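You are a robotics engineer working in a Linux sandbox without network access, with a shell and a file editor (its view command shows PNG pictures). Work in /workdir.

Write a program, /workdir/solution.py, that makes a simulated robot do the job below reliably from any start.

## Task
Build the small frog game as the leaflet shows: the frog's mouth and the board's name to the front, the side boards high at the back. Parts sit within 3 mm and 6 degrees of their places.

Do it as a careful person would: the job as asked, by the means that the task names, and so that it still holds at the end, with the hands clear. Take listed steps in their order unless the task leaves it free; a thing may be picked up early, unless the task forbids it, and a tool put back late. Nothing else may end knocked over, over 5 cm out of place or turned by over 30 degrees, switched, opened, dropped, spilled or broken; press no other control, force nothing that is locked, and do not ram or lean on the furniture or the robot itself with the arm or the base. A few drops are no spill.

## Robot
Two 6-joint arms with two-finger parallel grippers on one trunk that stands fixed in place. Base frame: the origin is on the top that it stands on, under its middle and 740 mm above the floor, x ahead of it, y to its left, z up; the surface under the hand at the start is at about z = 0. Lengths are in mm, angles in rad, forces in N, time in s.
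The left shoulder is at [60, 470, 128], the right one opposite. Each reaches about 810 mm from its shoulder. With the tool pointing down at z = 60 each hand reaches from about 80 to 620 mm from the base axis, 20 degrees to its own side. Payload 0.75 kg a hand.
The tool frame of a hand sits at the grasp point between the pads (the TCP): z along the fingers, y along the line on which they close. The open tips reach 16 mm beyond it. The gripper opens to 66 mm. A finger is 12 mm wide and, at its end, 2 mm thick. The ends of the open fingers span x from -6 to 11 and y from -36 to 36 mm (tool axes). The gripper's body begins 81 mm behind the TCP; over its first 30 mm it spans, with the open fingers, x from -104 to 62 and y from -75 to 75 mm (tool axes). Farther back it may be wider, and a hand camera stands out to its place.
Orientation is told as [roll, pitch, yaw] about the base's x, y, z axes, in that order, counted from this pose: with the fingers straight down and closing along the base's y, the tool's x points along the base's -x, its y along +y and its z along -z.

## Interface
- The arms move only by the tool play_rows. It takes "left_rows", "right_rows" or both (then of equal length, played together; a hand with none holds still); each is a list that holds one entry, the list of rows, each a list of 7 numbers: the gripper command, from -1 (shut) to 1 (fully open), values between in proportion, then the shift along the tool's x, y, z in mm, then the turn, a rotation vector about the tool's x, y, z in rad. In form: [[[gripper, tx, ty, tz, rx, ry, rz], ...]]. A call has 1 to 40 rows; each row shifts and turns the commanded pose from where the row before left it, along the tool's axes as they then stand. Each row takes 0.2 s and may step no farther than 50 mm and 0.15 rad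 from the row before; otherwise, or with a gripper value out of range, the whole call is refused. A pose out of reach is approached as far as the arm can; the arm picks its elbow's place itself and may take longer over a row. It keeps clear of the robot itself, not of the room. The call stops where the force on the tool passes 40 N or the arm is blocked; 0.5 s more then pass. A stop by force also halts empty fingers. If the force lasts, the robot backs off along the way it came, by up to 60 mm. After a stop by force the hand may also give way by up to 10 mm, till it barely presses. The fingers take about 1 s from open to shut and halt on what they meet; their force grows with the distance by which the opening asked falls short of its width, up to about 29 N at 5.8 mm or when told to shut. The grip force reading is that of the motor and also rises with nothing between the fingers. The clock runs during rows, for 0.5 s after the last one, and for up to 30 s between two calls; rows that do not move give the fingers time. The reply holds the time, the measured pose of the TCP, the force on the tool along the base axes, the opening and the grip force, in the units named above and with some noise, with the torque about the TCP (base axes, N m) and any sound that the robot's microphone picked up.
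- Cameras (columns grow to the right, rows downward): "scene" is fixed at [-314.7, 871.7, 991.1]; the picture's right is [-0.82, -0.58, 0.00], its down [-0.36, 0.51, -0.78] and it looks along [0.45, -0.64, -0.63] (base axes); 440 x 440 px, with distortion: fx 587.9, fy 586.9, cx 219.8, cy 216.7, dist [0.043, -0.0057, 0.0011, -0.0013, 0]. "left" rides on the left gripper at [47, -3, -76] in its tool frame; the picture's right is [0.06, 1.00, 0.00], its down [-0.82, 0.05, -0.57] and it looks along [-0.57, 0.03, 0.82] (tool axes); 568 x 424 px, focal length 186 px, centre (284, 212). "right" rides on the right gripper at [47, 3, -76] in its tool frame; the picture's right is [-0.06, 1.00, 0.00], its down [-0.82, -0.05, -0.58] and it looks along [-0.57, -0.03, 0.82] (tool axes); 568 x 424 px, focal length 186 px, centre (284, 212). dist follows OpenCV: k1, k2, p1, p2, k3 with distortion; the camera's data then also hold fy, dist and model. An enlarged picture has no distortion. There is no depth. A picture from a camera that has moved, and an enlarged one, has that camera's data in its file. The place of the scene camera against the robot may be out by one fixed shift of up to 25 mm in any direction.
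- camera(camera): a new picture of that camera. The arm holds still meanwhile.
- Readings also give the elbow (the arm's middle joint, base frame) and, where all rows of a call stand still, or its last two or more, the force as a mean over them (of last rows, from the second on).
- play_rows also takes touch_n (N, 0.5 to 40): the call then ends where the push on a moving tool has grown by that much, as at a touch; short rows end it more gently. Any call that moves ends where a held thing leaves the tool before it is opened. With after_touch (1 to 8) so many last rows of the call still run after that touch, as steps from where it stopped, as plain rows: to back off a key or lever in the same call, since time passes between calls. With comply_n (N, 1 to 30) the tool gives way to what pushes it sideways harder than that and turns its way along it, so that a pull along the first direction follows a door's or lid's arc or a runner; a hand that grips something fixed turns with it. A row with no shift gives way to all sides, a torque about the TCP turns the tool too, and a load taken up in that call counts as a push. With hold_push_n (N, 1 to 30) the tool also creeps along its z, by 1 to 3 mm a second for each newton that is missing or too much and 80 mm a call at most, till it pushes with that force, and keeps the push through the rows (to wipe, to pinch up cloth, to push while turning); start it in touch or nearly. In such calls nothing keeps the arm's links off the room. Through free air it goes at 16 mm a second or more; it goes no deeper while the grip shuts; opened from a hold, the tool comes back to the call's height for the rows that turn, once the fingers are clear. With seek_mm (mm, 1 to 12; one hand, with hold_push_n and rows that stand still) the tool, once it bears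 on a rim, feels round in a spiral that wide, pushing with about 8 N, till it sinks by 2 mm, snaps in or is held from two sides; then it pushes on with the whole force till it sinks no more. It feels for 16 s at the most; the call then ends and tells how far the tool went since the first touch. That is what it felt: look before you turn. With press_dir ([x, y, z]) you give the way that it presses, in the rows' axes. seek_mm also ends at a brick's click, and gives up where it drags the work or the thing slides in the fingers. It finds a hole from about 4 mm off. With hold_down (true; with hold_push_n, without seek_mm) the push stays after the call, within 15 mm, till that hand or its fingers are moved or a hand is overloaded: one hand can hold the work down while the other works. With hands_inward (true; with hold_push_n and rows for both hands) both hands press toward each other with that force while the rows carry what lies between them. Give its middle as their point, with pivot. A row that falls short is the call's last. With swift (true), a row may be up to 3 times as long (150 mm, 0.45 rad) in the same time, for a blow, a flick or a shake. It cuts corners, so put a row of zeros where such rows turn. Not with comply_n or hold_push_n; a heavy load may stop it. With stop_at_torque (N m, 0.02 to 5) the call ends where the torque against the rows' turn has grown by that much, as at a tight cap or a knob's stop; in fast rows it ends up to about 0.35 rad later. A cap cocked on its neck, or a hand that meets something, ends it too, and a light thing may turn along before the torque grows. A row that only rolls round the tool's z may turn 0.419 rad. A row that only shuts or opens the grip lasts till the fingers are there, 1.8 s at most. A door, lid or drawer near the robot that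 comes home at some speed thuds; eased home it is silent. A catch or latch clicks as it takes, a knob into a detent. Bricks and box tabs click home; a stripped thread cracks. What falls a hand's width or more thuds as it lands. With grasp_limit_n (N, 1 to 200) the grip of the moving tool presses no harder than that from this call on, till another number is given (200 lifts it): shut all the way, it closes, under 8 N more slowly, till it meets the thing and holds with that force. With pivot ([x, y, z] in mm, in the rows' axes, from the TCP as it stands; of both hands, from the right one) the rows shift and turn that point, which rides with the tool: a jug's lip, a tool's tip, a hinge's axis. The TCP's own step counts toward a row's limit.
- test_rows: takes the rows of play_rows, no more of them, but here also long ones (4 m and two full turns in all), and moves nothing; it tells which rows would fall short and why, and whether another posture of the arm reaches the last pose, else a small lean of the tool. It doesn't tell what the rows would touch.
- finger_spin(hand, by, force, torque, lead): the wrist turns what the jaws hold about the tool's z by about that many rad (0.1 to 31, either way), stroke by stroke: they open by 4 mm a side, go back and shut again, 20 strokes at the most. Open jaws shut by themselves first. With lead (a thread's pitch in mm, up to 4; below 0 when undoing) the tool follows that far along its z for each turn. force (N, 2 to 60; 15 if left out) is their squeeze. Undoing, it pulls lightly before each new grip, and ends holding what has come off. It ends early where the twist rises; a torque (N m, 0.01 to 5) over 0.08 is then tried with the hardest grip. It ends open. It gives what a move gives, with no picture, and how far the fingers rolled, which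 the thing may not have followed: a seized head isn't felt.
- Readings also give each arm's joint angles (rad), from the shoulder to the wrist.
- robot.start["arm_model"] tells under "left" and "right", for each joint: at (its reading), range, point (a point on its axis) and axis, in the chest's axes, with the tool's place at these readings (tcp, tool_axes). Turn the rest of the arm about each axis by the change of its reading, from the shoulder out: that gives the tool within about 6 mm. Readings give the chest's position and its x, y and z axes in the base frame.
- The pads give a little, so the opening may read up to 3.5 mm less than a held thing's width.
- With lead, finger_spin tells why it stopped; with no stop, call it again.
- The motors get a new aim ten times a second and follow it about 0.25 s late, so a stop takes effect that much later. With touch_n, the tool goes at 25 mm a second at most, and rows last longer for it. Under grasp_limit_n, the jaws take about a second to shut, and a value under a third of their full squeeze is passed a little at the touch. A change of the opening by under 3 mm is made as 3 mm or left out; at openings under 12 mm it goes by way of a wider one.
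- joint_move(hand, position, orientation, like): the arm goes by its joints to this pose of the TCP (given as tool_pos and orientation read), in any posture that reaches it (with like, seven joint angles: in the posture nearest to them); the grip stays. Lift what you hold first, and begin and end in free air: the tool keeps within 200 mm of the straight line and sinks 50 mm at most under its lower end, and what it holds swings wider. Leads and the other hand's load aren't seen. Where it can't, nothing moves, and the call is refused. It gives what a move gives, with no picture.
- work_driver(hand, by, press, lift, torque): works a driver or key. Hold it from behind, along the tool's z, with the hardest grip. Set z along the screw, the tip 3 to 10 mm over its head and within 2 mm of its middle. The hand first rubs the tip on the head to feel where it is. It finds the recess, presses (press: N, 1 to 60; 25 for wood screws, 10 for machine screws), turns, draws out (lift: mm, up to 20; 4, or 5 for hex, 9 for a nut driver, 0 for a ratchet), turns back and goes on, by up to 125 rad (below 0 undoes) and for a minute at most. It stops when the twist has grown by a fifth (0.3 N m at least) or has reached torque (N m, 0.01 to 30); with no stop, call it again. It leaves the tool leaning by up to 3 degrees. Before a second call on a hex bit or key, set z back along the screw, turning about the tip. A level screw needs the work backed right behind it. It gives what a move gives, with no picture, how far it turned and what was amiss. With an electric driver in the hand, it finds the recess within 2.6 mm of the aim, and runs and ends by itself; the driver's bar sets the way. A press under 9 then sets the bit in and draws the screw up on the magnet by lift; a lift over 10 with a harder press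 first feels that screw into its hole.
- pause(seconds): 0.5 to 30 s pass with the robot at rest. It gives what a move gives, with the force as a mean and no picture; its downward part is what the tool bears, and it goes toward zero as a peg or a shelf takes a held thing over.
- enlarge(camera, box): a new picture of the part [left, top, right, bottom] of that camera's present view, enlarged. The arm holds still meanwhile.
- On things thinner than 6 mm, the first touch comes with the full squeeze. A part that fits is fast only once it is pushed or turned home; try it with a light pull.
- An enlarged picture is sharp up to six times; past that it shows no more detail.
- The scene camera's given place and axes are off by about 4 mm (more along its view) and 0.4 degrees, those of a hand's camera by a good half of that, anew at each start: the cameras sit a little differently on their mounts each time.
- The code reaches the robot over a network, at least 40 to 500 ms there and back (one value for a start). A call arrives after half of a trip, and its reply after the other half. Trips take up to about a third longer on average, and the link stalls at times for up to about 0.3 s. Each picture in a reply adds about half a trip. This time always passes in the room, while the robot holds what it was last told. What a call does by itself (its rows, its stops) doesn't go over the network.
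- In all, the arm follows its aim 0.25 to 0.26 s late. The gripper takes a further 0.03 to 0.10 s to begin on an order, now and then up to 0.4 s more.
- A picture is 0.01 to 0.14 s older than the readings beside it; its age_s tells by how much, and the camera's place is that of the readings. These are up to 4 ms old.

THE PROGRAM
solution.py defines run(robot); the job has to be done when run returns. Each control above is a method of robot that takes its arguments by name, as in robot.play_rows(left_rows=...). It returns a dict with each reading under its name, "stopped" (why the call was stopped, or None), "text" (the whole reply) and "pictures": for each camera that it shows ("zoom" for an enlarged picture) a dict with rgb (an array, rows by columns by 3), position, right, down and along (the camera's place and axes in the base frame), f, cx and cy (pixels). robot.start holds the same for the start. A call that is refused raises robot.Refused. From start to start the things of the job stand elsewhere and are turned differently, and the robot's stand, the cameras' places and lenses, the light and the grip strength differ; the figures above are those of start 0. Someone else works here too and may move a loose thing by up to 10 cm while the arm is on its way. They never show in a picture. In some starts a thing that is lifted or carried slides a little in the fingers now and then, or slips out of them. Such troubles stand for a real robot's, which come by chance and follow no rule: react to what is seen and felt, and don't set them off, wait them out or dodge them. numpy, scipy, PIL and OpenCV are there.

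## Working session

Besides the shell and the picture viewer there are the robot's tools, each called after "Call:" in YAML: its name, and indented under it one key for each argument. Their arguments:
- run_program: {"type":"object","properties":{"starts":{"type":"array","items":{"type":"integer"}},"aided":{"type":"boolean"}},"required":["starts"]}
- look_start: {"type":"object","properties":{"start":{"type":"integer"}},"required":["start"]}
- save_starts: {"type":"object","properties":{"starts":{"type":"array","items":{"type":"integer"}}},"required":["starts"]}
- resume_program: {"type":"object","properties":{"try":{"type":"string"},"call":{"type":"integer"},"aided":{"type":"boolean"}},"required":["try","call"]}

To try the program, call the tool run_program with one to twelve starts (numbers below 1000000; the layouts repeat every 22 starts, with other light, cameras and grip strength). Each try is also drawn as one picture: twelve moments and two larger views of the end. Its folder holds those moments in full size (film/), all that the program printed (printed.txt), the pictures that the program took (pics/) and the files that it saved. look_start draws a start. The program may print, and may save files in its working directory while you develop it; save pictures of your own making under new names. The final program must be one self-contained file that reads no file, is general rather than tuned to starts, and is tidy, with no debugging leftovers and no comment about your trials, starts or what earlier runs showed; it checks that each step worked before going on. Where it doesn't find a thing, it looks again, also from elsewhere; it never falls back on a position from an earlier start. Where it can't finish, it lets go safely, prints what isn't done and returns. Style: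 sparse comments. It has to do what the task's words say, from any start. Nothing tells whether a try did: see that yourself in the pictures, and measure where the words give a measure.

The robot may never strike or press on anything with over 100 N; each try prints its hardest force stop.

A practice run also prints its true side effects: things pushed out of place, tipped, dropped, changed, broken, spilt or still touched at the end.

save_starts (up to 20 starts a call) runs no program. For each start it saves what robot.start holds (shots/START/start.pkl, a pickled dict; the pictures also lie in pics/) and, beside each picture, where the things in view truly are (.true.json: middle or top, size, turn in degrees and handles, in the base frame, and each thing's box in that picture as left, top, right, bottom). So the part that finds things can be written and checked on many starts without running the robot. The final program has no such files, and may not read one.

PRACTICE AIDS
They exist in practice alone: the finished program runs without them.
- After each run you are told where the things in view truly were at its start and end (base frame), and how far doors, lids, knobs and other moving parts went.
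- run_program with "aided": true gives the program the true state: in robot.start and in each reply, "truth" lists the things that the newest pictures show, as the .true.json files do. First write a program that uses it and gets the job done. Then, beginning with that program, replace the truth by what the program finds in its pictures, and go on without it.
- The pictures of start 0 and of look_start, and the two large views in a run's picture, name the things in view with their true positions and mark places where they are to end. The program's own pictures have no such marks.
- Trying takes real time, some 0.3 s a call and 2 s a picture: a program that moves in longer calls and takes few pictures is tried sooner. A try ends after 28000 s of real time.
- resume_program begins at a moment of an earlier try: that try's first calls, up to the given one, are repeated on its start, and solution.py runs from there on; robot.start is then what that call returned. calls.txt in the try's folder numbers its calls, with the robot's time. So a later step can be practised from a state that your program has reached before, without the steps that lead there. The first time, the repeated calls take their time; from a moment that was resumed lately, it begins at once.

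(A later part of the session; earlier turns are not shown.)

```bash
cd /workdir && ls && wc -l src/*.py dev/*.py
```

```text
dev
pics
runs
shots
solution.py
src
start0
    83 src/a_geometry.py
   103 src/b_shapes.py
   130 src/c_models.py
   186 src/d_vision.py
   267 src/e_arm.py
   235 src/f_plan.py
    83 src/g_sight.py
     3 src/h_survey.py
   162 src/i_work.py
     3 dev/_state.py
    18 dev/aid.py
    38 dev/base0.py
    16 dev/dbg1.py
    15 dev/dbg2.py
    40 dev/dry.py
    59 dev/ex1.py
    94 dev/hook.py
    53 dev/kin0.py
    72 dev/lib.py
    30 dev/models.py
     5 dev/resume.py
     9 dev/sheet.py
     7 dev/truth.py
    18 dev/x_fric.py
    22 dev/x_hyst.py
    31 dev/x_insert.py
  1782 total
```

```bash
cd /workdir && cat src/a_geometry.py src/b_shapes.py src/c_models.py
```

```text
"""Builds the small frog game with two arms, guided by the hand cameras."""
import functools
import itertools

import cv2
import numpy as np
from scipy.sparse.csgraph import dijkstra
from scipy.spatial import ConvexHull
from scipy.spatial.transform import Rotation

DEG = np.pi / 180
EX, EY, EZ = np.eye(3)
DOWN = np.diag([-1.0, 1.0, -1.0])


# ---------------------------------------------------------------- geometry

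def turn(vector):
    return cv2.Rodrigues(np.array(vector, float))[0]


def turn_vector(R):
    return Rotation.from_matrix(R[:3, :3]).as_rotvec()


def pose(R=None, p=(0, 0, 0)):
    T = np.eye(4)
    if R is not None:
        T[:3, :3] = R
    T[:3, 3] = p
    return T


def flat(x, y, z=0.0, yaw=0.0):
    return pose(turn(EZ * yaw), (x, y, z))


def inverse(T):
    return pose(T[:3, :3].T, -T[:3, :3].T @ T[:3, 3])


def apply(T, points):
    return np.asarray(points, float) @ T[:3, :3].T + T[:3, 3]


def shifted(T, offset):
    return pose(T[:3, :3], T[:3, 3] + offset)


def backed(T, distance):
    return shifted(T, -distance * T[:3, 2])


def step(v):
    return pose(turn(v[3:]), v[:3])


def difference(A, B):
    D = inverse(A) @ B
    return np.concatenate([D[:3, 3], turn_vector(D)])


def adjoint(T):
    """Carries a small step in the frame T over to the frame that T is given in."""
    R = T[:3, :3]
    return np.block([[R, np.cross(T[:3, 3], R.T).T], [np.zeros((3, 3)), R]])


def spread(*sigma):
    return np.diag(np.square(sigma))


def unit(v):
    return v / np.maximum(np.linalg.norm(v, axis=-1, keepdims=True), 1e-9)


def yaw_of(T):
    return np.arctan2(T[1, 0] - T[0, 1], T[0, 0] + T[1, 1])


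def lean_of(T):
    return np.arccos(np.clip(T[2, 2], -1, 1))


# ------------------------------------------------------------------ shapes

class Shape:
    """A body made of convex solids, with sample points on its edges and on the rims of its holes."""

    def __init__(self, solids, holes=(), spacing=2.0):
        self.solids = [np.array(s, float) for s in solids]
        self.corners = np.vstack(self.solids)
        hulls = [ConvexHull(s) for s in self.solids]
        planes = [np.unique(np.round(h.equations, 5), axis=0) for h in hulls]
        self.planes = np.vstack(planes)
        self.first = np.cumsum([0] + [len(p) for p in planes[:-1]])
        rows = []
        for hull in hulls:
            for i, neighbours in enumerate(hull.neighbors):
                for k, j in enumerate(neighbours):
                    n1, n2 = hull.equations[[i, j], :3]
                    if i < j and n1 @ n2 < 0.9999:
                        a, b = hull.points[np.delete(hull.simplices[i], k)]
                        rows += self._along(a, b, n1, n2, spacing)
        rows = np.array(rows)
        P, n1, n2 = rows[:, :3], rows[:, 6:9], rows[:, 9:12]
        rows = list(rows[(self.distance(P + 0.3 * n1 - 0.05 * n2) > 0) & (self.distance(P + 0.3 * n2 - 0.05 * n1) > 0)])
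        count = len(rows)
        for x, y, z, r, depth in holes:
            rim = ring(x, y, z, r, 24)
            for a, b in zip(rim, np.roll(rim, -1, axis=0)):
                wall = unit([x, y, z] - (a + b) / 2)
                rows += self._along(a, b, wall, EZ, spacing / 2)
                rows += self._along(a - depth * EZ, b - depth * EZ, wall, -EZ, spacing / 2, depth, 2 * r)
        rows = np.array(rows)
        self.P, self.tangent, self.n1, self.n2 = (rows[:, k:k + 3] for k in (0, 3, 6, 9))
        self.depth, self.bore = rows[:, 12], rows[:, 13]
        self.sharp = (np.arange(len(rows)) < count) & (np.sum(self.n1 * self.n2, axis=1) < 0.75)
        self.middle = (self.corners.min(0) + self.corners.max(0)) / 2
        self.radius = np.linalg.norm(self.corners - self.middle, axis=1).max()
        self.skin = np.vstack([self.corners, self.P])

    @staticmethod
    def _along(a, b, n1, n2, spacing, depth=0, bore=1):
        n = max(1, round(np.linalg.norm(b - a) / spacing))
        return [[*(a + (b - a) * (i + 0.5) / n), *unit(b - a), *n1, *n2, depth, bore] for i in range(n)]

    def distance(self, points):
        """A lower bound of the points' distance; negative inside."""
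        d = points @ self.planes[:, :3].T + self.planes[:, 3]
        return np.maximum.reduceat(d, self.first, axis=1).min(axis=1)

    def hides(self, points, eye, margin=-0.15):
        start = (points @ self.planes[:, :3].T + self.planes[:, 3] - margin).astype(np.float32)
        rate = (self.planes[:, :3] @ eye + self.planes[:, 3] - margin).astype(np.float32) - start
        t = -start / np.where(np.abs(rate) < 1e-6, 1e-6, rate)
        enter = np.maximum.reduceat(np.where(rate <= -1e-6, t, 0), self.first, axis=1)
        leave = np.minimum.reduceat(np.where(rate > -1e-6, t, 1), self.first, axis=1)
        return (np.maximum(enter, 0) < np.minimum(leave, 1)).any(axis=1)


class Room:
    """The table and a set of obstacles, each a shape with its pose."""

    def __init__(self, items):
        self.items = [(shape, inverse(T), apply(T, shape.skin)) for shape, T in items]
        self.low = np.array([skin.min(0) for _, _, skin in self.items])
        self.high = np.array([skin.max(0) for _, _, skin in self.items])

    def clearance(self, shape, T, least=30.0, table=True):
        points, back = apply(T, shape.skin), inverse(T)
        low, high = points.min(0), points.max(0)
        least = min(least, low[2]) if table else least
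        near = max(least, 0)
        for i in np.flatnonzero(((self.low < high + near) & (self.high > low - near)).all(axis=1)):
            other, into, skin = self.items[i]
            least = min(least, other.distance(apply(into, points)).min(), shape.distance(apply(back, skin)).min())
        return least


def block(xs, ys, zs):
    return np.array(list(itertools.product(xs, ys, zs)), float)


def ring(x, y, z, r, n=16):
    a = np.arange(n) * 2 * np.pi / n
    return np.stack([x + r * np.cos(a), y + r * np.sin(a), np.full(n, z)], axis=1)


def drum(x, y, zs, r, n=8):
    return np.vstack([ring(x, y, z, r, n) for z in zs])


def slab(outline, half):
    """An outline in x and z, drawn out along y."""
    return np.array([(x, y, z) for x, z in outline for y in (-half, half)], float)


def egg(centre, radii, pitch=0.0):
    ball = np.vstack([ring(0, 0, np.sin(a), np.cos(a), 16) for a in np.linspace(-1.2, 1.2, 7)] + [EZ, -EZ])
    return apply(pose(turn(EX * pitch), centre), ball * radii)


def around(solids, count):
    return [apply(flat(0, 0, 0, 2 * np.pi * k / count), s) for k in range(count) for s in solids]


# ------------------------------------------------------------------- parts
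# Each part's origin is the middle of its underside; the box's is the middle of its top, its front toward -y.

BOX_TOP = 70.0
HOLES = [(s * 92, y) for s in (1, -1) for y in (75, 15, -60)] + [(0, 80), (0, -65)]
CORNERS = [(sx * 143, sy * 118) for sy in (1, -1) for sx in (1, -1)]
PINS = [(s * x, y) for s in (1, -1) for x, y in ((31, 12), (39, -65), (66, -60), (118, -60))]
FINGER_MIDDLE = 2.5


class Grasp:
    """The tool's pose T in a part's frame, the part's width there and the opening to come with."""

    def __init__(self, T, width, opening, cost=0.0):
        self.T, self.width, self.opening, self.cost = T, width, opening, cost


class Kind:
    """shape is fitted to pictures, bulk is kept clear of; depth is how far above its seat the part engages."""

    def __init__(self, name, shape, bulk=None, turns=1, depth=0.0, holds=(), tip=0.0):
        self.name, self.shape, self.turns, self.depth = name, shape, turns, depth
        self.bulk = Shape(shape.solids if bulk is None else bulk, spacing=9)
        self.ends = np.array([(x, 0, 0) for x in (shape.corners[:, 0].min(), shape.corners[:, 0].max())])
        self.grasps = []
        palm = Room([(PALM, np.eye(4))])
        for (place, width, opening, cost), flip, tilt in itertools.product(holds, (0, np.pi), TILTS):
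            T = place @ flat(0, 0, 0, flip) @ pose(turn(EY * tilt) @ DOWN) @ flat(-FINGER_MIDDLE, 0, -tip)
            if palm.clearance(self.bulk, inverse(T), table=False) > 6:
                self.grasps.append(Grasp(T, width, opening, cost + (tilt / (30 * DEG)) ** 2))


TILTS = np.array([0, 15, -15, 28, -28, 40, -40]) * DEG
PALM_SOLIDS = [block((-34, 34), (-75, 75), (-77, -112)), block((-34, 34), (-34, 34), (-112, -230)),
               block((-114, -34), (-28, 28), (-96, -146)), block((34, 64), (-12, 12), (-80, -95))]
PALM = Shape(PALM_SOLIDS, spacing=14)
LINK = Shape([block((-32, 32), (-32, 32), (-25, 310))], spacing=25)
FOOT = Shape([drum(0, 0, (0, 22), 102), drum(0, 0, (22, 80), 70), drum(0, 0, (80, 175), 55)], spacing=20)
POLE = Shape([drum(0, 0, (0, 38), 52), drum(0, 0, (38, 80), 37),
              np.vstack([ring(0, 0, 70, 21, 8), ring(-175, 0, 570, 21, 8)])], spacing=20)


@functools.cache
def hand(width):
    finger = np.vstack([block((-4, 10), (0, 2.5), (16,)), block((-29, 27), (2, 25), (-60, -77))])
    knuckle = np.vstack([block((0, 22), (2, 20), (-40,)), block((0, 33), (2, 25), (-52, -70))])
    return Shape([(s + (0, width / 2, 0)) * (1, side, 1) for s in (finger, knuckle) for side in (1, -1)]
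                 + PALM_SOLIDS, spacing=12)


def make_box():
    tenon = np.vstack([block((-4.8, 4.8), (-4.8, 4.8), (0, 16)), block((-3.8, 3.8), (-3.8, 3.8), (18,))])
    tenons = [tenon + (x, y, 0) for x, y in CORNERS]
    top = Shape([block((-160.2, 160.2), (-135.2, 135.2), (-0.2, 0))] + tenons,
                [(x, y, 0, 16.7, 10) for x, y in HOLES], spacing=5)
    pins = [drum(x, y, (0, 8), 3, 4) for x, y in PINS]
    return Kind("box", top, [block((-160, 160), (-135, 135), (-BOX_TOP, 0))] + tenons + pins)


def make_frog():
    plate = block((-39, 39), (-24, 24), (0, 5.8))
    tongue = drum(0, 0, (34, 34.2), 1, 20) * (15.5, 13.9, 1) + (0, -16.8, 0)
    solids = [plate, egg((0, 2, 23.7), (20.1, 25.2, 17.2), -0.49), tongue,
              egg((0, -17.9, 30), (18.4, 16, 5)), egg((0, -8.8, 47), (19.1, 18.8, 6.4), -0.73)]
    for s in (1, -1):
        solids += [egg((s * 11, -6.8, 55.1), (5, 5, 5)), egg((s * 18.1, 10.8, 14.6), (6.5, 13.9, 10.3), -0.32)]
    body = np.vstack([block((-24, 24), (-22, 26), (6, 24)), block((-19, 19), (-34,), (30,)),
                      block((-17, 17), (-25, 0), (61,))])
    return Kind("frog", Shape(solids, [(s * 31, 0, 5.8, 3.6, 5.8) for s in (1, -1)]), [plate, body],
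                depth=11.5, holds=[(flat(0, -11, 17, np.pi / 2), 38, 66, 0)], tip=12)


def make_stand():
    plate = block((-46, 46), (-23, 23), (0, 5.8))
    upright = [block((25.1, 30.9), (-10.9, 10.9), (5, 29.4))]
    for s in (1, -1):
        upright.append(np.vstack([block((25.1, 30.9), (s * 3.75, s * 10.9), (29.4, 38.2)),
                                  block((25.1, 30.9), (s * 7, s * 10.9), (42.7,))]))
    holes = [(0, 0, 5.8, 17.1, 5.8), (39, 0, 5.8, 3.6, 5.8), (-39, 0, 5.8, 3.6, 5.8)]
    return Kind("mill stand", Shape([plate] + around(upright, 2), holes),
                [plate] + around([block((25, 31), (-11, 11), (5, 43))], 2),
                turns=2, depth=11.5, holds=[(flat(s * 28, 0, 35, np.pi / 2), 6, 30, 0) for s in (1, -1)])


def make_wheel():
    axle = drum(0, 0, (-36, 36), 2.9, 14)[:, [2, 0, 1]] + (0, 0, 15)
    paddles = block((-23.1, 23.1), (-20.1, 20.1), (-1, 1))
    shape = Shape([axle] + [apply(pose(turn(EX * s * np.pi / 4), (0, 0, 15)), paddles) for s in (1, -1)])
    return Kind("paddle wheel", shape, [block((-23, 23), (-15, 15), (0, 30)), block((-36, 36), (-3, 3), (12, 18))],
                turns=2, depth=25, holds=[(flat(0, 0, 22), 30, 52, 0)])


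def make_bridge():
    a = np.linspace(0, np.pi, 13)
    arch = [slab([(r * np.cos(t), 18 + r * np.sin(t)) for t in a[i:i + 2] for r in (17.6, 20.5)], 9) for i in range(12)]
    leg = [block((17.6, 20.5), (-9, 9), (0, 18)), block((17.6, 33), (-9, 9), (0, 5.8))]
    shape = Shape(arch + around(leg, 2), [(s * 26, 0, 5.8, 3.6, 5.8) for s in (1, -1)])
    hoop = slab([(s * x, z) for s in (1, -1) for x, z in ((20.5, 0), (20.5, 27), (9, 38.5))], 9)
    return Kind("bridge", shape, [block((-33, 33), (-9, 9), (0, 6)), hoop],
                turns=2, depth=11.5, holds=[(flat(0, 0, 34), 18, 42, 0)])


def make_post():
    pillar = np.vstack([block((3.7, 13), (3.7, 13), (0, 66)), block((5.7, 13), (5.7, 13), (70,))])
    core = np.vstack([block((-8, 8), (-8, 8), (0, 66)), block((-6, 6), (-6, 6), (70,))])
    return Kind("post", Shape(around([pillar], 4) + [core]), [block((-13, 13), (-13, 13), (0, 70))],
                turns=4, depth=18, holds=[(flat(0, 0, 54, a), 26, 50, 0) for a in (0, np.pi / 2)])


def make_board(name, top, balance, coarse=1):
    xs, zs = np.transpose(top)
    foot = [(xs[0], 0), (xs[-1], 0)]
    holds = [(flat(balance + d, 0, np.interp(balance + d, xs, zs) - 11), 6, 30, (d / 45) ** 2)
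             for d in (0, 30, -30, 55, -55, 80, -80)]
    return Kind(name, Shape([slab(foot + top, 2.95)], spacing=4), [slab(foot + top[::coarse], 3)], depth=70, holds=holds)


BOX, FROG, STAND, WHEEL, BRIDGE, POST = make_box(), make_frog(), make_stand(), make_wheel(), make_bridge(), make_post()
NAME = make_board("name board", [(134 * u, 108 - 41.5 * u * u) for u in np.linspace(-1, 1, 25)], 0, coarse=4)
SIDE = make_board("side board", [(-109, 36), (78, 68), (109, 68)], 12)
BOARDS = (NAME, SIDE)
HOLDER = Kind("board holder", Shape([block((-60, 60), (-62, 62), (0, 20))], spacing=4))
LEAFLET = Kind("leaflet", Shape([np.array([(x, y, z) for x in (-210, 210)
                                           for y, z in ((-96, 0), (38, 265), (96, 0))])], spacing=12))

# The leaflet's steps, each with its seats in the box's frame.
STEPS = [(FROG, [flat(0, 12)]), (STAND, [flat(0, -65)]), (WHEEL, [flat(0, -65, 17.3)]),
         (BRIDGE, [flat(x, -60) for x in (92, -92)]), (POST, [flat(x, y) for x, y in CORNERS]),
         (NAME, [flat(0, 118)]), (SIDE, [flat(x, 0, 0, np.pi / 2) for x in (143, -143)])]
```

```bash
cd /workdir && cat src/d_vision.py src/e_arm.py
```

```text
# ------------------------------------------------------------------ vision

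PAD = 28
TONES = np.float32([[1 / 3, 2, 0.75], [1 / 3, -2, 0.75], [1 / 3, 0, -1.5]])


class View:
    """A picture with its focal length, its centre and its camera's pose T."""

    def __init__(self, rgb, f, centre, T):
        self.rgb, self.f, self.centre, self.T = rgb, f, centre, T
        self.size = np.array(rgb.shape[1::-1])
        self.soft = cv2.GaussianBlur(rgb.astype(np.float32), (0, 0), 0.7) + 14
        self.tones = np.log(self.soft) @ TONES
        self.maps = {}

    @staticmethod
    def of(picture):
        axes = np.array([picture["right"], picture["down"], picture["along"]]).T
        return View(np.asarray(picture["rgb"]), picture["f"], np.array([picture["cx"], picture["cy"]]) - 0.5,
                    pose(turn(turn_vector(axes)), picture["position"]))

    def coarse(self, point, grain):
        """The picture shrunk till a pixel is about that many mm wide at the point."""
        n = int(np.clip(grain * self.f / np.linalg.norm(point - self.T[:3, 3]), 1, 4))
        w, h = self.size // n
        rgb = cv2.resize(self.rgb[:h * n, :w * n], (w, h), interpolation=cv2.INTER_AREA)
        return self if n == 1 else View(rgb, self.f / n, (self.centre + 0.5) / n - 0.5, self.T)

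    def project(self, points):
        P = apply(inverse(self.T), points)
        z = np.maximum(P[..., 2:], 1e-3)
        return P[..., :2] / z * self.f + self.centre

    def rays(self, pixels):
        xy = (np.asarray(pixels, float) - self.centre) / self.f
        return np.concatenate([xy, np.ones_like(xy[..., :1])], axis=-1) @ self.T[:3, :3].T

    def onto(self, pixels, z):
        d = self.rays(pixels)
        return self.T[:3, 3] + d * (z - self.T[2, 3]) / np.minimum(d[..., 2:], -1e-3)

    def inside(self, pixels, border=2):
        return ((pixels > border) & (pixels < self.size - 1 - border)).all(axis=-1)

    def edge_maps(self, cell):
        """Edge strength in eight directions, on a grid of that many pixels."""
        if cell not in self.maps:
            small = cv2.resize(self.tones, None, fx=1 / cell, fy=1 / cell, interpolation=cv2.INTER_AREA)
            gx, gy = (cv2.Sobel(small, cv2.CV_32F, *d) / 4 for d in ((1, 0), (0, 1)))
            across = [np.linalg.norm(gx * np.cos(a) + gy * np.sin(a), axis=2) for a in np.arange(8) * np.pi / 8]
            clear = [np.maximum(across[k] - across[k - 4], 0) for k in range(8)]
            self.maps[cell] = [np.pad(cv2.GaussianBlur(c / (c + 0.15), (0, 0), 0.8), PAD) for c in clear]
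        return self.maps[cell]

    def silhouette(self, shape, T):
        mask = np.zeros(self.size[::-1], np.uint8)
        for solid in shape.solids:
            uv = np.clip(self.project(apply(T, solid)), -4000, 4000)
            cv2.fillConvexPoly(mask, cv2.convexHull(np.round(uv * 8).astype(np.int32)), 1, shift=3)
        return mask


def sample(image, pixels):
    uv = np.ascontiguousarray(pixels, np.float32)
    return cv2.remap(image, uv[..., 0], uv[..., 1], cv2.INTER_LINEAR, borderMode=cv2.BORDER_REPLICATE)


def visible_edges(view, shape, T, others=()):
    """Indices of the edge samples in plain sight. others: (shape, pose, margin) of what may hide them."""
    eye = apply(inverse(T), view.T[:3, 3])
    sight = unit(eye - shape.P)
    f1, f2 = np.sum(sight * shape.n1, axis=1), np.sum(sight * shape.n2, axis=1)
    ok = (-f1 * f2 > shape.depth / shape.bore * (1 - f2 ** 2)) | (shape.sharp & (np.minimum(f1, f2) > 0.1))
    ok &= view.inside(view.project(apply(T, shape.P))) & (np.abs(np.sum(sight * shape.tangent, axis=1)) < 0.97)
    index = np.flatnonzero(ok)
    P = shape.P + sight * (shape.depth / np.maximum(np.abs(f2), 0.05))[:, None]
    for other, where, margin in [(shape, T, -0.15), *others]:
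        if len(index):
            local = inverse(where) @ T
            index = index[~other.hides(apply(local, P[index]), apply(local, eye), margin)]
    return index


def edge_frames(view, shape, T, index):
    P = shape.P[index]
    uv = view.project(apply(T, P))
    along = unit(view.project(apply(T, P + 0.1 * shape.tangent[index])) - uv)
    return uv, along, along[:, ::-1] * [1, -1]


def edge_profiles(view, uv, along, normal, reach):
    """The colour change across each edge and its scatter along it, at offsets of -reach to reach pixels."""
    line = uv[:, None] + normal[:, None] * np.arange(-reach - 1, reach + 2)[None, :, None]
    rgb = np.array([sample(view.soft, line + along[:, None] * s) for s in (-2.4, -1.2, 0, 1.2, 2.4)])
    change = ((rgb[:, :, 2:] - rgb[:, :, :-2]) / rgb.mean(axis=(0, 2), keepdims=True)) @ TONES
    return np.linalg.norm(change.mean(axis=0), axis=2), np.sqrt(change.var(axis=0).sum(axis=2))


def find_edges(view, uv, along, normal, reach):
    strength, scatter = edge_profiles(view, uv, along, normal, reach + 1)
    mid, low, high = strength[:, 1:-1], strength[:, :-2], strength[:, 2:]
    grain = np.median(scatter, axis=1, keepdims=True)
    clear = np.maximum(mid - 0.02 - grain - 0.5 * scatter[:, 1:-1], 0)
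    offsets = np.arange(-reach, reach + 1)
    merit = np.where((mid >= low) & (mid > high), clear / (clear + 0.2), 0) * np.exp(-0.7 * (offsets / reach) ** 2)
    rows, best = np.arange(len(uv)), merit.argmax(axis=1)
    a, b, c = low[rows, best], mid[rows, best], high[rows, best]
    offset = offsets[best] + np.clip(0.5 * (a - c) / np.minimum(a - 2 * b + c, -1e-6), -0.5, 0.5)
    return offset, np.where(merit[rows, best] > 0, np.minimum(clear[rows, best] / 0.1, 1), 0)


class Fit:
    """A pose, the share of the visible edge samples that were found there, their count and the covariance."""

    def __init__(self, T, share=0.0, count=0, cov=None):
        self.T, self.share, self.count, self.cov = T, share, count, cov
        self.merit = share * count ** 0.3


def refine(views, shape, T, doubt, others, reaches, prior):
    """Moves the shape till its edges lie on those of the pictures; doubt is the prior's covariance."""
    weight = np.linalg.inv(doubt)
    for reach in reaches:
        found = []
        for view in views:
            index = visible_edges(view, shape, T, others)
            if len(index):
                uv, along, normal = edge_frames(view, shape, T, index)
                offset, trust = find_edges(view, uv, along, normal, reach)
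                found.append((view, shape.P[index], normal, uv + normal * offset[:, None], trust))
        if not found:
            return Fit(T)
        for scale in reach * np.array([0.6, 0.4, 0.3, 0.25]):
            H, g, good, count = weight.copy(), weight @ difference(T, prior), 0, 0
            for view, P, normal, goal, trust in found:
                C = inverse(view.T) @ T
                Q = apply(C, P)
                xy = Q[:, :2] / Q[:, 2:]
                error = np.sum((goal - view.centre - xy * view.f) * normal, axis=1)
                pull = np.column_stack([normal, -np.sum(normal * xy, axis=1)]) * view.f / Q[:, 2:] @ C[:3, :3]
                J = np.hstack([pull, np.cross(P, pull)])
                w = trust / (1 + (error / scale) ** 2 / 2) ** 2 / (2 * scale) ** 2
                H += J.T @ (J * w[:, None])
                g += J.T @ (w * error)
                good += np.sum(np.minimum(2 * trust, 1) * (np.abs(error) < 1.2))
                count += len(P)
            T = T @ step(np.linalg.solve(H, g))
    return Fit(T, good / count, count, np.linalg.inv(H))


def best_shifts(view, shape, T, others, reach, keep=3):
    """The shifts in the picture, of up to reach pixels, that lay most of the shape's edges on edges."""
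    index = visible_edges(view, shape, T, others)
    if len(index) < 10:
        return []
    index = index[::1 + len(index) // 200]
    uv, _, normal = edge_frames(view, shape, T, index)
    cell = max(1, round(reach / 16))
    maps = view.edge_maps(cell)
    n = int(np.ceil(reach / cell))
    turns = np.round(np.arctan2(normal[:, 1], normal[:, 0]) / np.pi * 8).astype(int) % 8
    score = np.zeros((2 * n + 1, 2 * n + 1), np.float32)
    for (u, v), k in zip(np.round((uv + 0.5) / cell - 0.5).astype(int) + PAD, turns):
        score += maps[k][v - n:v + n + 1, u - n:u + n + 1]
    peaks = np.argwhere(score >= cv2.dilate(score, np.ones((5, 5))))
    peaks = sorted(peaks, key=lambda p: -score[tuple(p)])[:keep]
    return [(score[tuple(p)] / len(uv), uv.mean(axis=0), (p[::-1] - n) * cell) for p in peaks]


def search(views, shape, guesses, doubt, others, reach, keep=4, grain=0.7):
    """Tries each guess at shifts of up to reach mm in the first view, and refines the best, coarsely at first."""
    middle = apply(guesses[0], shape.middle)
    rough = [view.coarse(middle, grain) for view in views]
    eye, trials = rough[0].T[:3, 3], []
    pixels = max(3, reach * rough[0].f / np.linalg.norm(middle - eye))
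    for T in guesses:
        for score, uv, shift in best_shifts(rough[0], shape, T, others, pixels):
            R = turn(np.cross(unit(rough[0].rays(uv)), unit(rough[0].rays(uv + shift))))
            trials.append((score, pose(R, eye - R @ eye) @ T, T))
    trials.sort(key=lambda t: -t[0])
    fits = [(refine(rough, shape, T, doubt, others, (6, 4, 3, 2), prior), prior) for _, T, prior in trials[:keep]]
    fits.sort(key=lambda f: -f[0].merit)
    fits = [refine(views, shape, fit.T, doubt, others, (3, 2, 2), prior) for fit, prior in fits[:1 + keep // 3]]
    return max(fits, key=lambda f: f.merit, default=Fit(guesses[0]))

# -------------------------------------------------------------------- arms

UPPER_ARM, ELBOW_BEND, FOREARM, HAND = 305.85, 0.1959, 300.0, 199.8
JOINT_LOW = np.array([-2.95, -1.7, 0.42, -2.9, 0.15, -2.95])
JOINT_HIGH = np.array([2.95, 1.17, 3.0, 2.9, 2.13, 2.95])
FULL_OPEN = 66.0


class Trouble(Exception):
    pass


class Stopped(Trouble):
    pass


def links(shoulder, q):
    R = turn(EZ * q[0])
    upper = pose(R @ turn(EY * (q[1] + ELBOW_BEND)), shoulder)
    return upper, pose(R @ turn(EY * (q[1] + q[2])), apply(upper, EZ * UPPER_ARM))


def forward(shoulder, q):
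    fore = links(shoulder, q)[1]
    R = fore[:3, :3] @ turn(EZ * q[3]) @ turn(EY * q[4]) @ turn(EZ * q[5])
    return pose(R, apply(fore, EZ * FOREARM) + R[:, 2] * HAND)


def joints(shoulder, T):
    """The joint angles for a pose of the tool; past its reach the arm is stretched."""
    w = T[:3, 3] - T[:3, 2] * HAND - shoulder
    c = min(max((w @ w - UPPER_ARM ** 2 - FOREARM ** 2) / (2 * UPPER_ARM * FOREARM), -1), 1)
    bend = np.arccos(c)
    lift = np.arctan2(np.hypot(w[0], w[1]), w[2]) - np.arctan2(FOREARM * np.sin(bend), UPPER_ARM + FOREARM * c)
    swing = np.arctan2(w[1], w[0])
    M = (turn(EZ * swing) @ turn(EY * (lift + bend))).T @ T[:3, :3]
    return np.array([swing, lift - ELBOW_BEND, bend + ELBOW_BEND, np.arctan2(M[1, 2], M[0, 2]),
                     np.arctan2(np.hypot(M[0, 2], M[1, 2]), M[2, 2]), np.arctan2(M[2, 1], -M[2, 0])])


def eased(n):
    t = np.arange(1, n + 1) / n
    return t if n < 4 else 0.5 * t + 0.25 * (1 - np.cos(np.pi * t))


def line(A, B, pace):
    d = difference(A, B)
    n = int(max(np.linalg.norm(d[:3]) / pace, np.linalg.norm(d[3:]) / 0.06)) + 1
    return [A @ step(d * t) for t in eased(n)]


class Friction:
    """Tracks, for each joint, how far the command must lead: a sag plus a play in the direction of travel."""

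    def __init__(self):
        self.state = np.array([[0, 0, 10, 0, -15, 0], [5, 11, 5, 2, 2, 4]]).T * 1e-3
        self.cov = np.array([spread(10e-3, 0.2 * play) for play in self.state[:, 1]])
        self.noise = np.array([1.2, 1.5, 2.5, 2.5, 3.5, 2]) * 1e-3

    def lead(self, way):
        return self.state[:, 0] + self.state[:, 1] * way

    def unsettle(self, amount):
        self.cov[:, 0, 0] += amount ** 2

    def learn(self, lead, way):
        if np.abs(lead - self.lead(way)).max() > 0.06:
            return
        for j in np.flatnonzero(way):
            h = np.array([1, way[j]])
            gain = self.cov[j] @ h / (h @ self.cov[j] @ h + self.noise[j] ** 2)
            self.state[j] += gain * (lead[j] - h @ self.state[j])
            self.cov[j] -= np.outer(gain, h @ self.cov[j])
        self.state[:, 1] = np.maximum(self.state[:, 1], 0)


class Arm:
    """An arm and its camera. Its poses are true ones: the readings, corrected by what calibration has found."""

    # Joint offsets, the camera's seat, the shoulder's seat, the bending of shoulder and elbow, and a local rest.
    UNKNOWN = np.array([0.02] * 3 + [0.04] * 3 + [1.8] * 3 + [0.004] * 3 + [2] * 3 + [0.004] * 4
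                       + [0.45] * 3 + [0.002] * 3)

    def __init__(self, robot, side):
        self.robot, self.side = robot, side
        start = robot.start
        self.shoulder = np.add(start["chest position"], start["arm_model"][side]["point"][1])
        self.error = np.zeros(len(self.UNKNOWN))
        self.friction = Friction()
        self.opening = FULL_OPEN
        self.take(start)
        self.first_view = View.of(start["pictures"][side])
        self.mount = inverse(self.read) @ self.first_view.T
        self.command = pose(DOWN, self.read[:3, 3])
        self.home = pose(DOWN, (*(self.shoulder[:2] + (230, 0)), 270))

    def take(self, reply):
        R = Rotation.from_euler("xyz", reply[self.side + "_orientation"]).as_matrix() @ DOWN
        self.read = pose(R, reply[self.side + "_tool_pos"])
        self.width = reply[self.side + "_grip_width"]

    @property
    def q(self):
        return joints(self.shoulder, self.read)

    @property
    def T(self):
        return self.true_pose(self.q, self.error)

    def true_pose(self, q, error):
        upper, fore = np.sin(q[1] + ELBOW_BEND), np.sin(q[1] + q[2])
        bending = [0, error[17] * (upper + 0.7 * fore), error[18] * fore, 0, 0, 0]
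        seat = pose(turn([error[15], error[16], 0]), self.shoulder + error[12:15])
        return seat @ forward(np.zeros(3), q + error[:6] + bending) @ step(error[19:])

    def lens(self, error=None):
        return self.mount @ step((self.error if error is None else error)[6:12])

    def solve(self, T):
        goal = joints(self.shoulder, T)
        q = goal - self.error[:6]
        for _ in range(2):
            q = q + (goal - joints(self.shoulder, self.true_pose(q, self.error)) + np.pi) % (2 * np.pi) - np.pi
        return q

    def slack(self, T):
        """The least room to a joint's end, in rad; negative when out of reach."""
        q = joints(self.shoulder, T)
        return min((q - JOINT_LOW).min(), (JOINT_HIGH - q).min())

    def bodies(self, T=None, width=None):
        T = self.T if T is None else T
        upper, fore = links(self.shoulder, joints(self.shoulder, T))
        return [(hand(2 * round((self.width if width is None else width) / 2)), T), (LINK, fore), (LINK, upper)]

    def play(self, commands):
        rows, last = [], self.command
        grip = float(np.clip(2 * self.opening / FULL_OPEN - 1, -1, 1))
        for T in commands:
            d = difference(last, T)
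            n = int(max(np.linalg.norm(d[:3]) / 48, np.linalg.norm(d[3:]) / 0.145)) + 1
            for k in range(n):
                rows.append([grip, *map(float, turn(d[3:] * k / n).T @ d[:3] / n), *map(float, d[3:] / n)])
            last = T
        for i in range(0, len(rows), 40):
            reply = self.robot.play_rows(**{self.side + "_rows": [rows[i:i + 40]]})
            self.take(reply)
            if reply["stopped"]:
                self.command = self.read
                self.friction.unsettle(0.01)
                raise Stopped(reply["stopped"])
        self.command = last

    def follow(self, poses, free=True):
        """Takes the tool through these poses, one a row; free tells that it touches nothing."""
        last = start = self.q
        way, commands = np.zeros(6), []
        for T in poses:
            q = self.solve(T)
            moved = np.abs(q - last) > 0.001
            way, last = np.where(moved, np.sign(q - last), way), np.where(moved, q, last)
            commands.append(forward(self.shoulder, q + self.friction.lead(way)))
        self.play(commands)
        if free:
            self.friction.unsettle(0.0012 + 0.008 * min(np.abs(last - start).max(), 1))
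            self.friction.learn(joints(self.shoulder, self.command) - self.q, way)

    def line(self, T, pace=12.0, free=True):
        self.follow(line(self.T, T, pace), free)

    def settle(self, T, tolerance, points=((0, 0, 0),), tries=5):
        """Corrects till these points of the tool's frame are that near their places; tells how near they came."""
        for left in range(tries, -1, -1):
            off = apply(T, points) - apply(self.T, points)
            miss = max(np.hypot(off[:, 0], off[:, 1]).max(), np.abs(off[:, 2]).max() / 2.5,
                       np.abs(difference(self.T, T)[3:]).max() * 50)
            if miss < tolerance or not left:
                return miss
            self.follow(line(self.T, T, 6) + [T])

    def relax(self):
        self.play([forward(self.shoulder, self.q + self.friction.lead(0))] * 2)

    def grip(self, opening):
        self.opening = opening
        self.play([self.command])

    def look(self, box=None):
        if box is None:
            view = View.of(self.robot.camera(camera=self.side)["pictures"][self.side])
        else:
            view = View.of(self.robot.enlarge(camera=self.side, box=[float(v) for v in box])["pictures"]["zoom"])
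        self.read = view.T @ inverse(self.mount)
        view.T = self.T @ self.lens()
        return view

    def look_at(self, points, border):
        """A picture enlarged on these points, with a border of that many mm."""
        whole = self.first_view
        P = apply(inverse(self.T @ self.lens()), points)
        depth = np.maximum(P[:, 2:], 20)
        uv = np.clip(P[:, :2] / depth * whole.f + whole.centre, 0, whole.size)
        part = np.clip(((np.ptp(uv, axis=0) + 2 * border * whole.f / depth.mean()) / whole.size).max(), 1 / 4, 1)
        corner = np.clip((uv.min(0) + uv.max(0) - whole.size * part) / 2, 0, whole.size * (1 - part))
        return self.look() if part > 0.9 else self.look([*corner, *(corner + whole.size * part)])


class Calibration:
    """A Kalman filter over the box's place and both arms' unknowns, fed with sightings of the box."""

    def __init__(self, arms):
        self.columns = {arm: 3 + i * len(Arm.UNKNOWN) + np.arange(len(Arm.UNKNOWN)) for i, arm in enumerate(arms)}
        self.place = np.zeros(3)
        self.cov = spread(1, 1, 1, *np.tile(Arm.UNKNOWN, len(arms)))

    @property
    def T(self):
        return flat(self.place[0], self.place[1], BOX_TOP, self.place[2])

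    def forget(self, columns, sigma):
        self.cov[columns], self.cov[:, columns] = 0, 0
        self.cov[np.ix_(columns, columns)] = spread(*sigma)

    def put_box(self, T):
        self.place = np.array([T[0, 3], T[1, 3], yaw_of(T)])
        self.forget([0, 1, 2], (20, 20, 0.1))

    def nudge_box(self):
        self.cov[:3, :3] += spread(0.4, 0.4, 0.002)

    def leave(self, arm):
        arm.error[-6:] = 0
        self.forget(self.columns[arm][-6:], Arm.UNKNOWN[-6:])

    def linearise(self, arm, seen):
        """The sighting's departure from what is expected, and how that hangs on the unknowns."""
        q = arm.q

        def departure(x):
            camera = arm.true_pose(q, x[3:]) @ arm.lens(x[3:])
            return difference(inverse(camera) @ flat(x[0], x[1], BOX_TOP, x[2]), seen)

        x = np.concatenate([self.place, arm.error])
        off, J = departure(x), np.zeros((6, len(self.cov)))
        for column, dx in zip([0, 1, 2, *self.columns[arm]], np.eye(len(x)) * 1e-5):
            J[:, column] = (off - departure(x + dx)) / 1e-5
        return off, J

    def doubt(self, arm):
        """The covariance of the box's pose as this arm's camera would see it."""
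        _, J = self.linearise(arm, inverse(arm.T @ arm.lens()) @ self.T)
        return J @ self.cov @ J.T

    def update(self, arm, seen, cov):
        """seen: the box in the camera's frame. Tells whether it agrees with the earlier sightings."""
        off, J = self.linearise(arm, seen)
        S = J @ self.cov @ J.T + 2 * cov + spread(0.15, 0.15, 0.15, 0.0007, 0.0007, 0.0007)
        if off @ np.linalg.solve(S, off) > 60:
            return False
        gain = self.cov @ J.T @ np.linalg.inv(S)
        change = gain @ off
        self.cov -= gain @ S @ gain.T
        self.place += change[:3]
        for each, columns in self.columns.items():
            each.error += change[columns]
        return True
```

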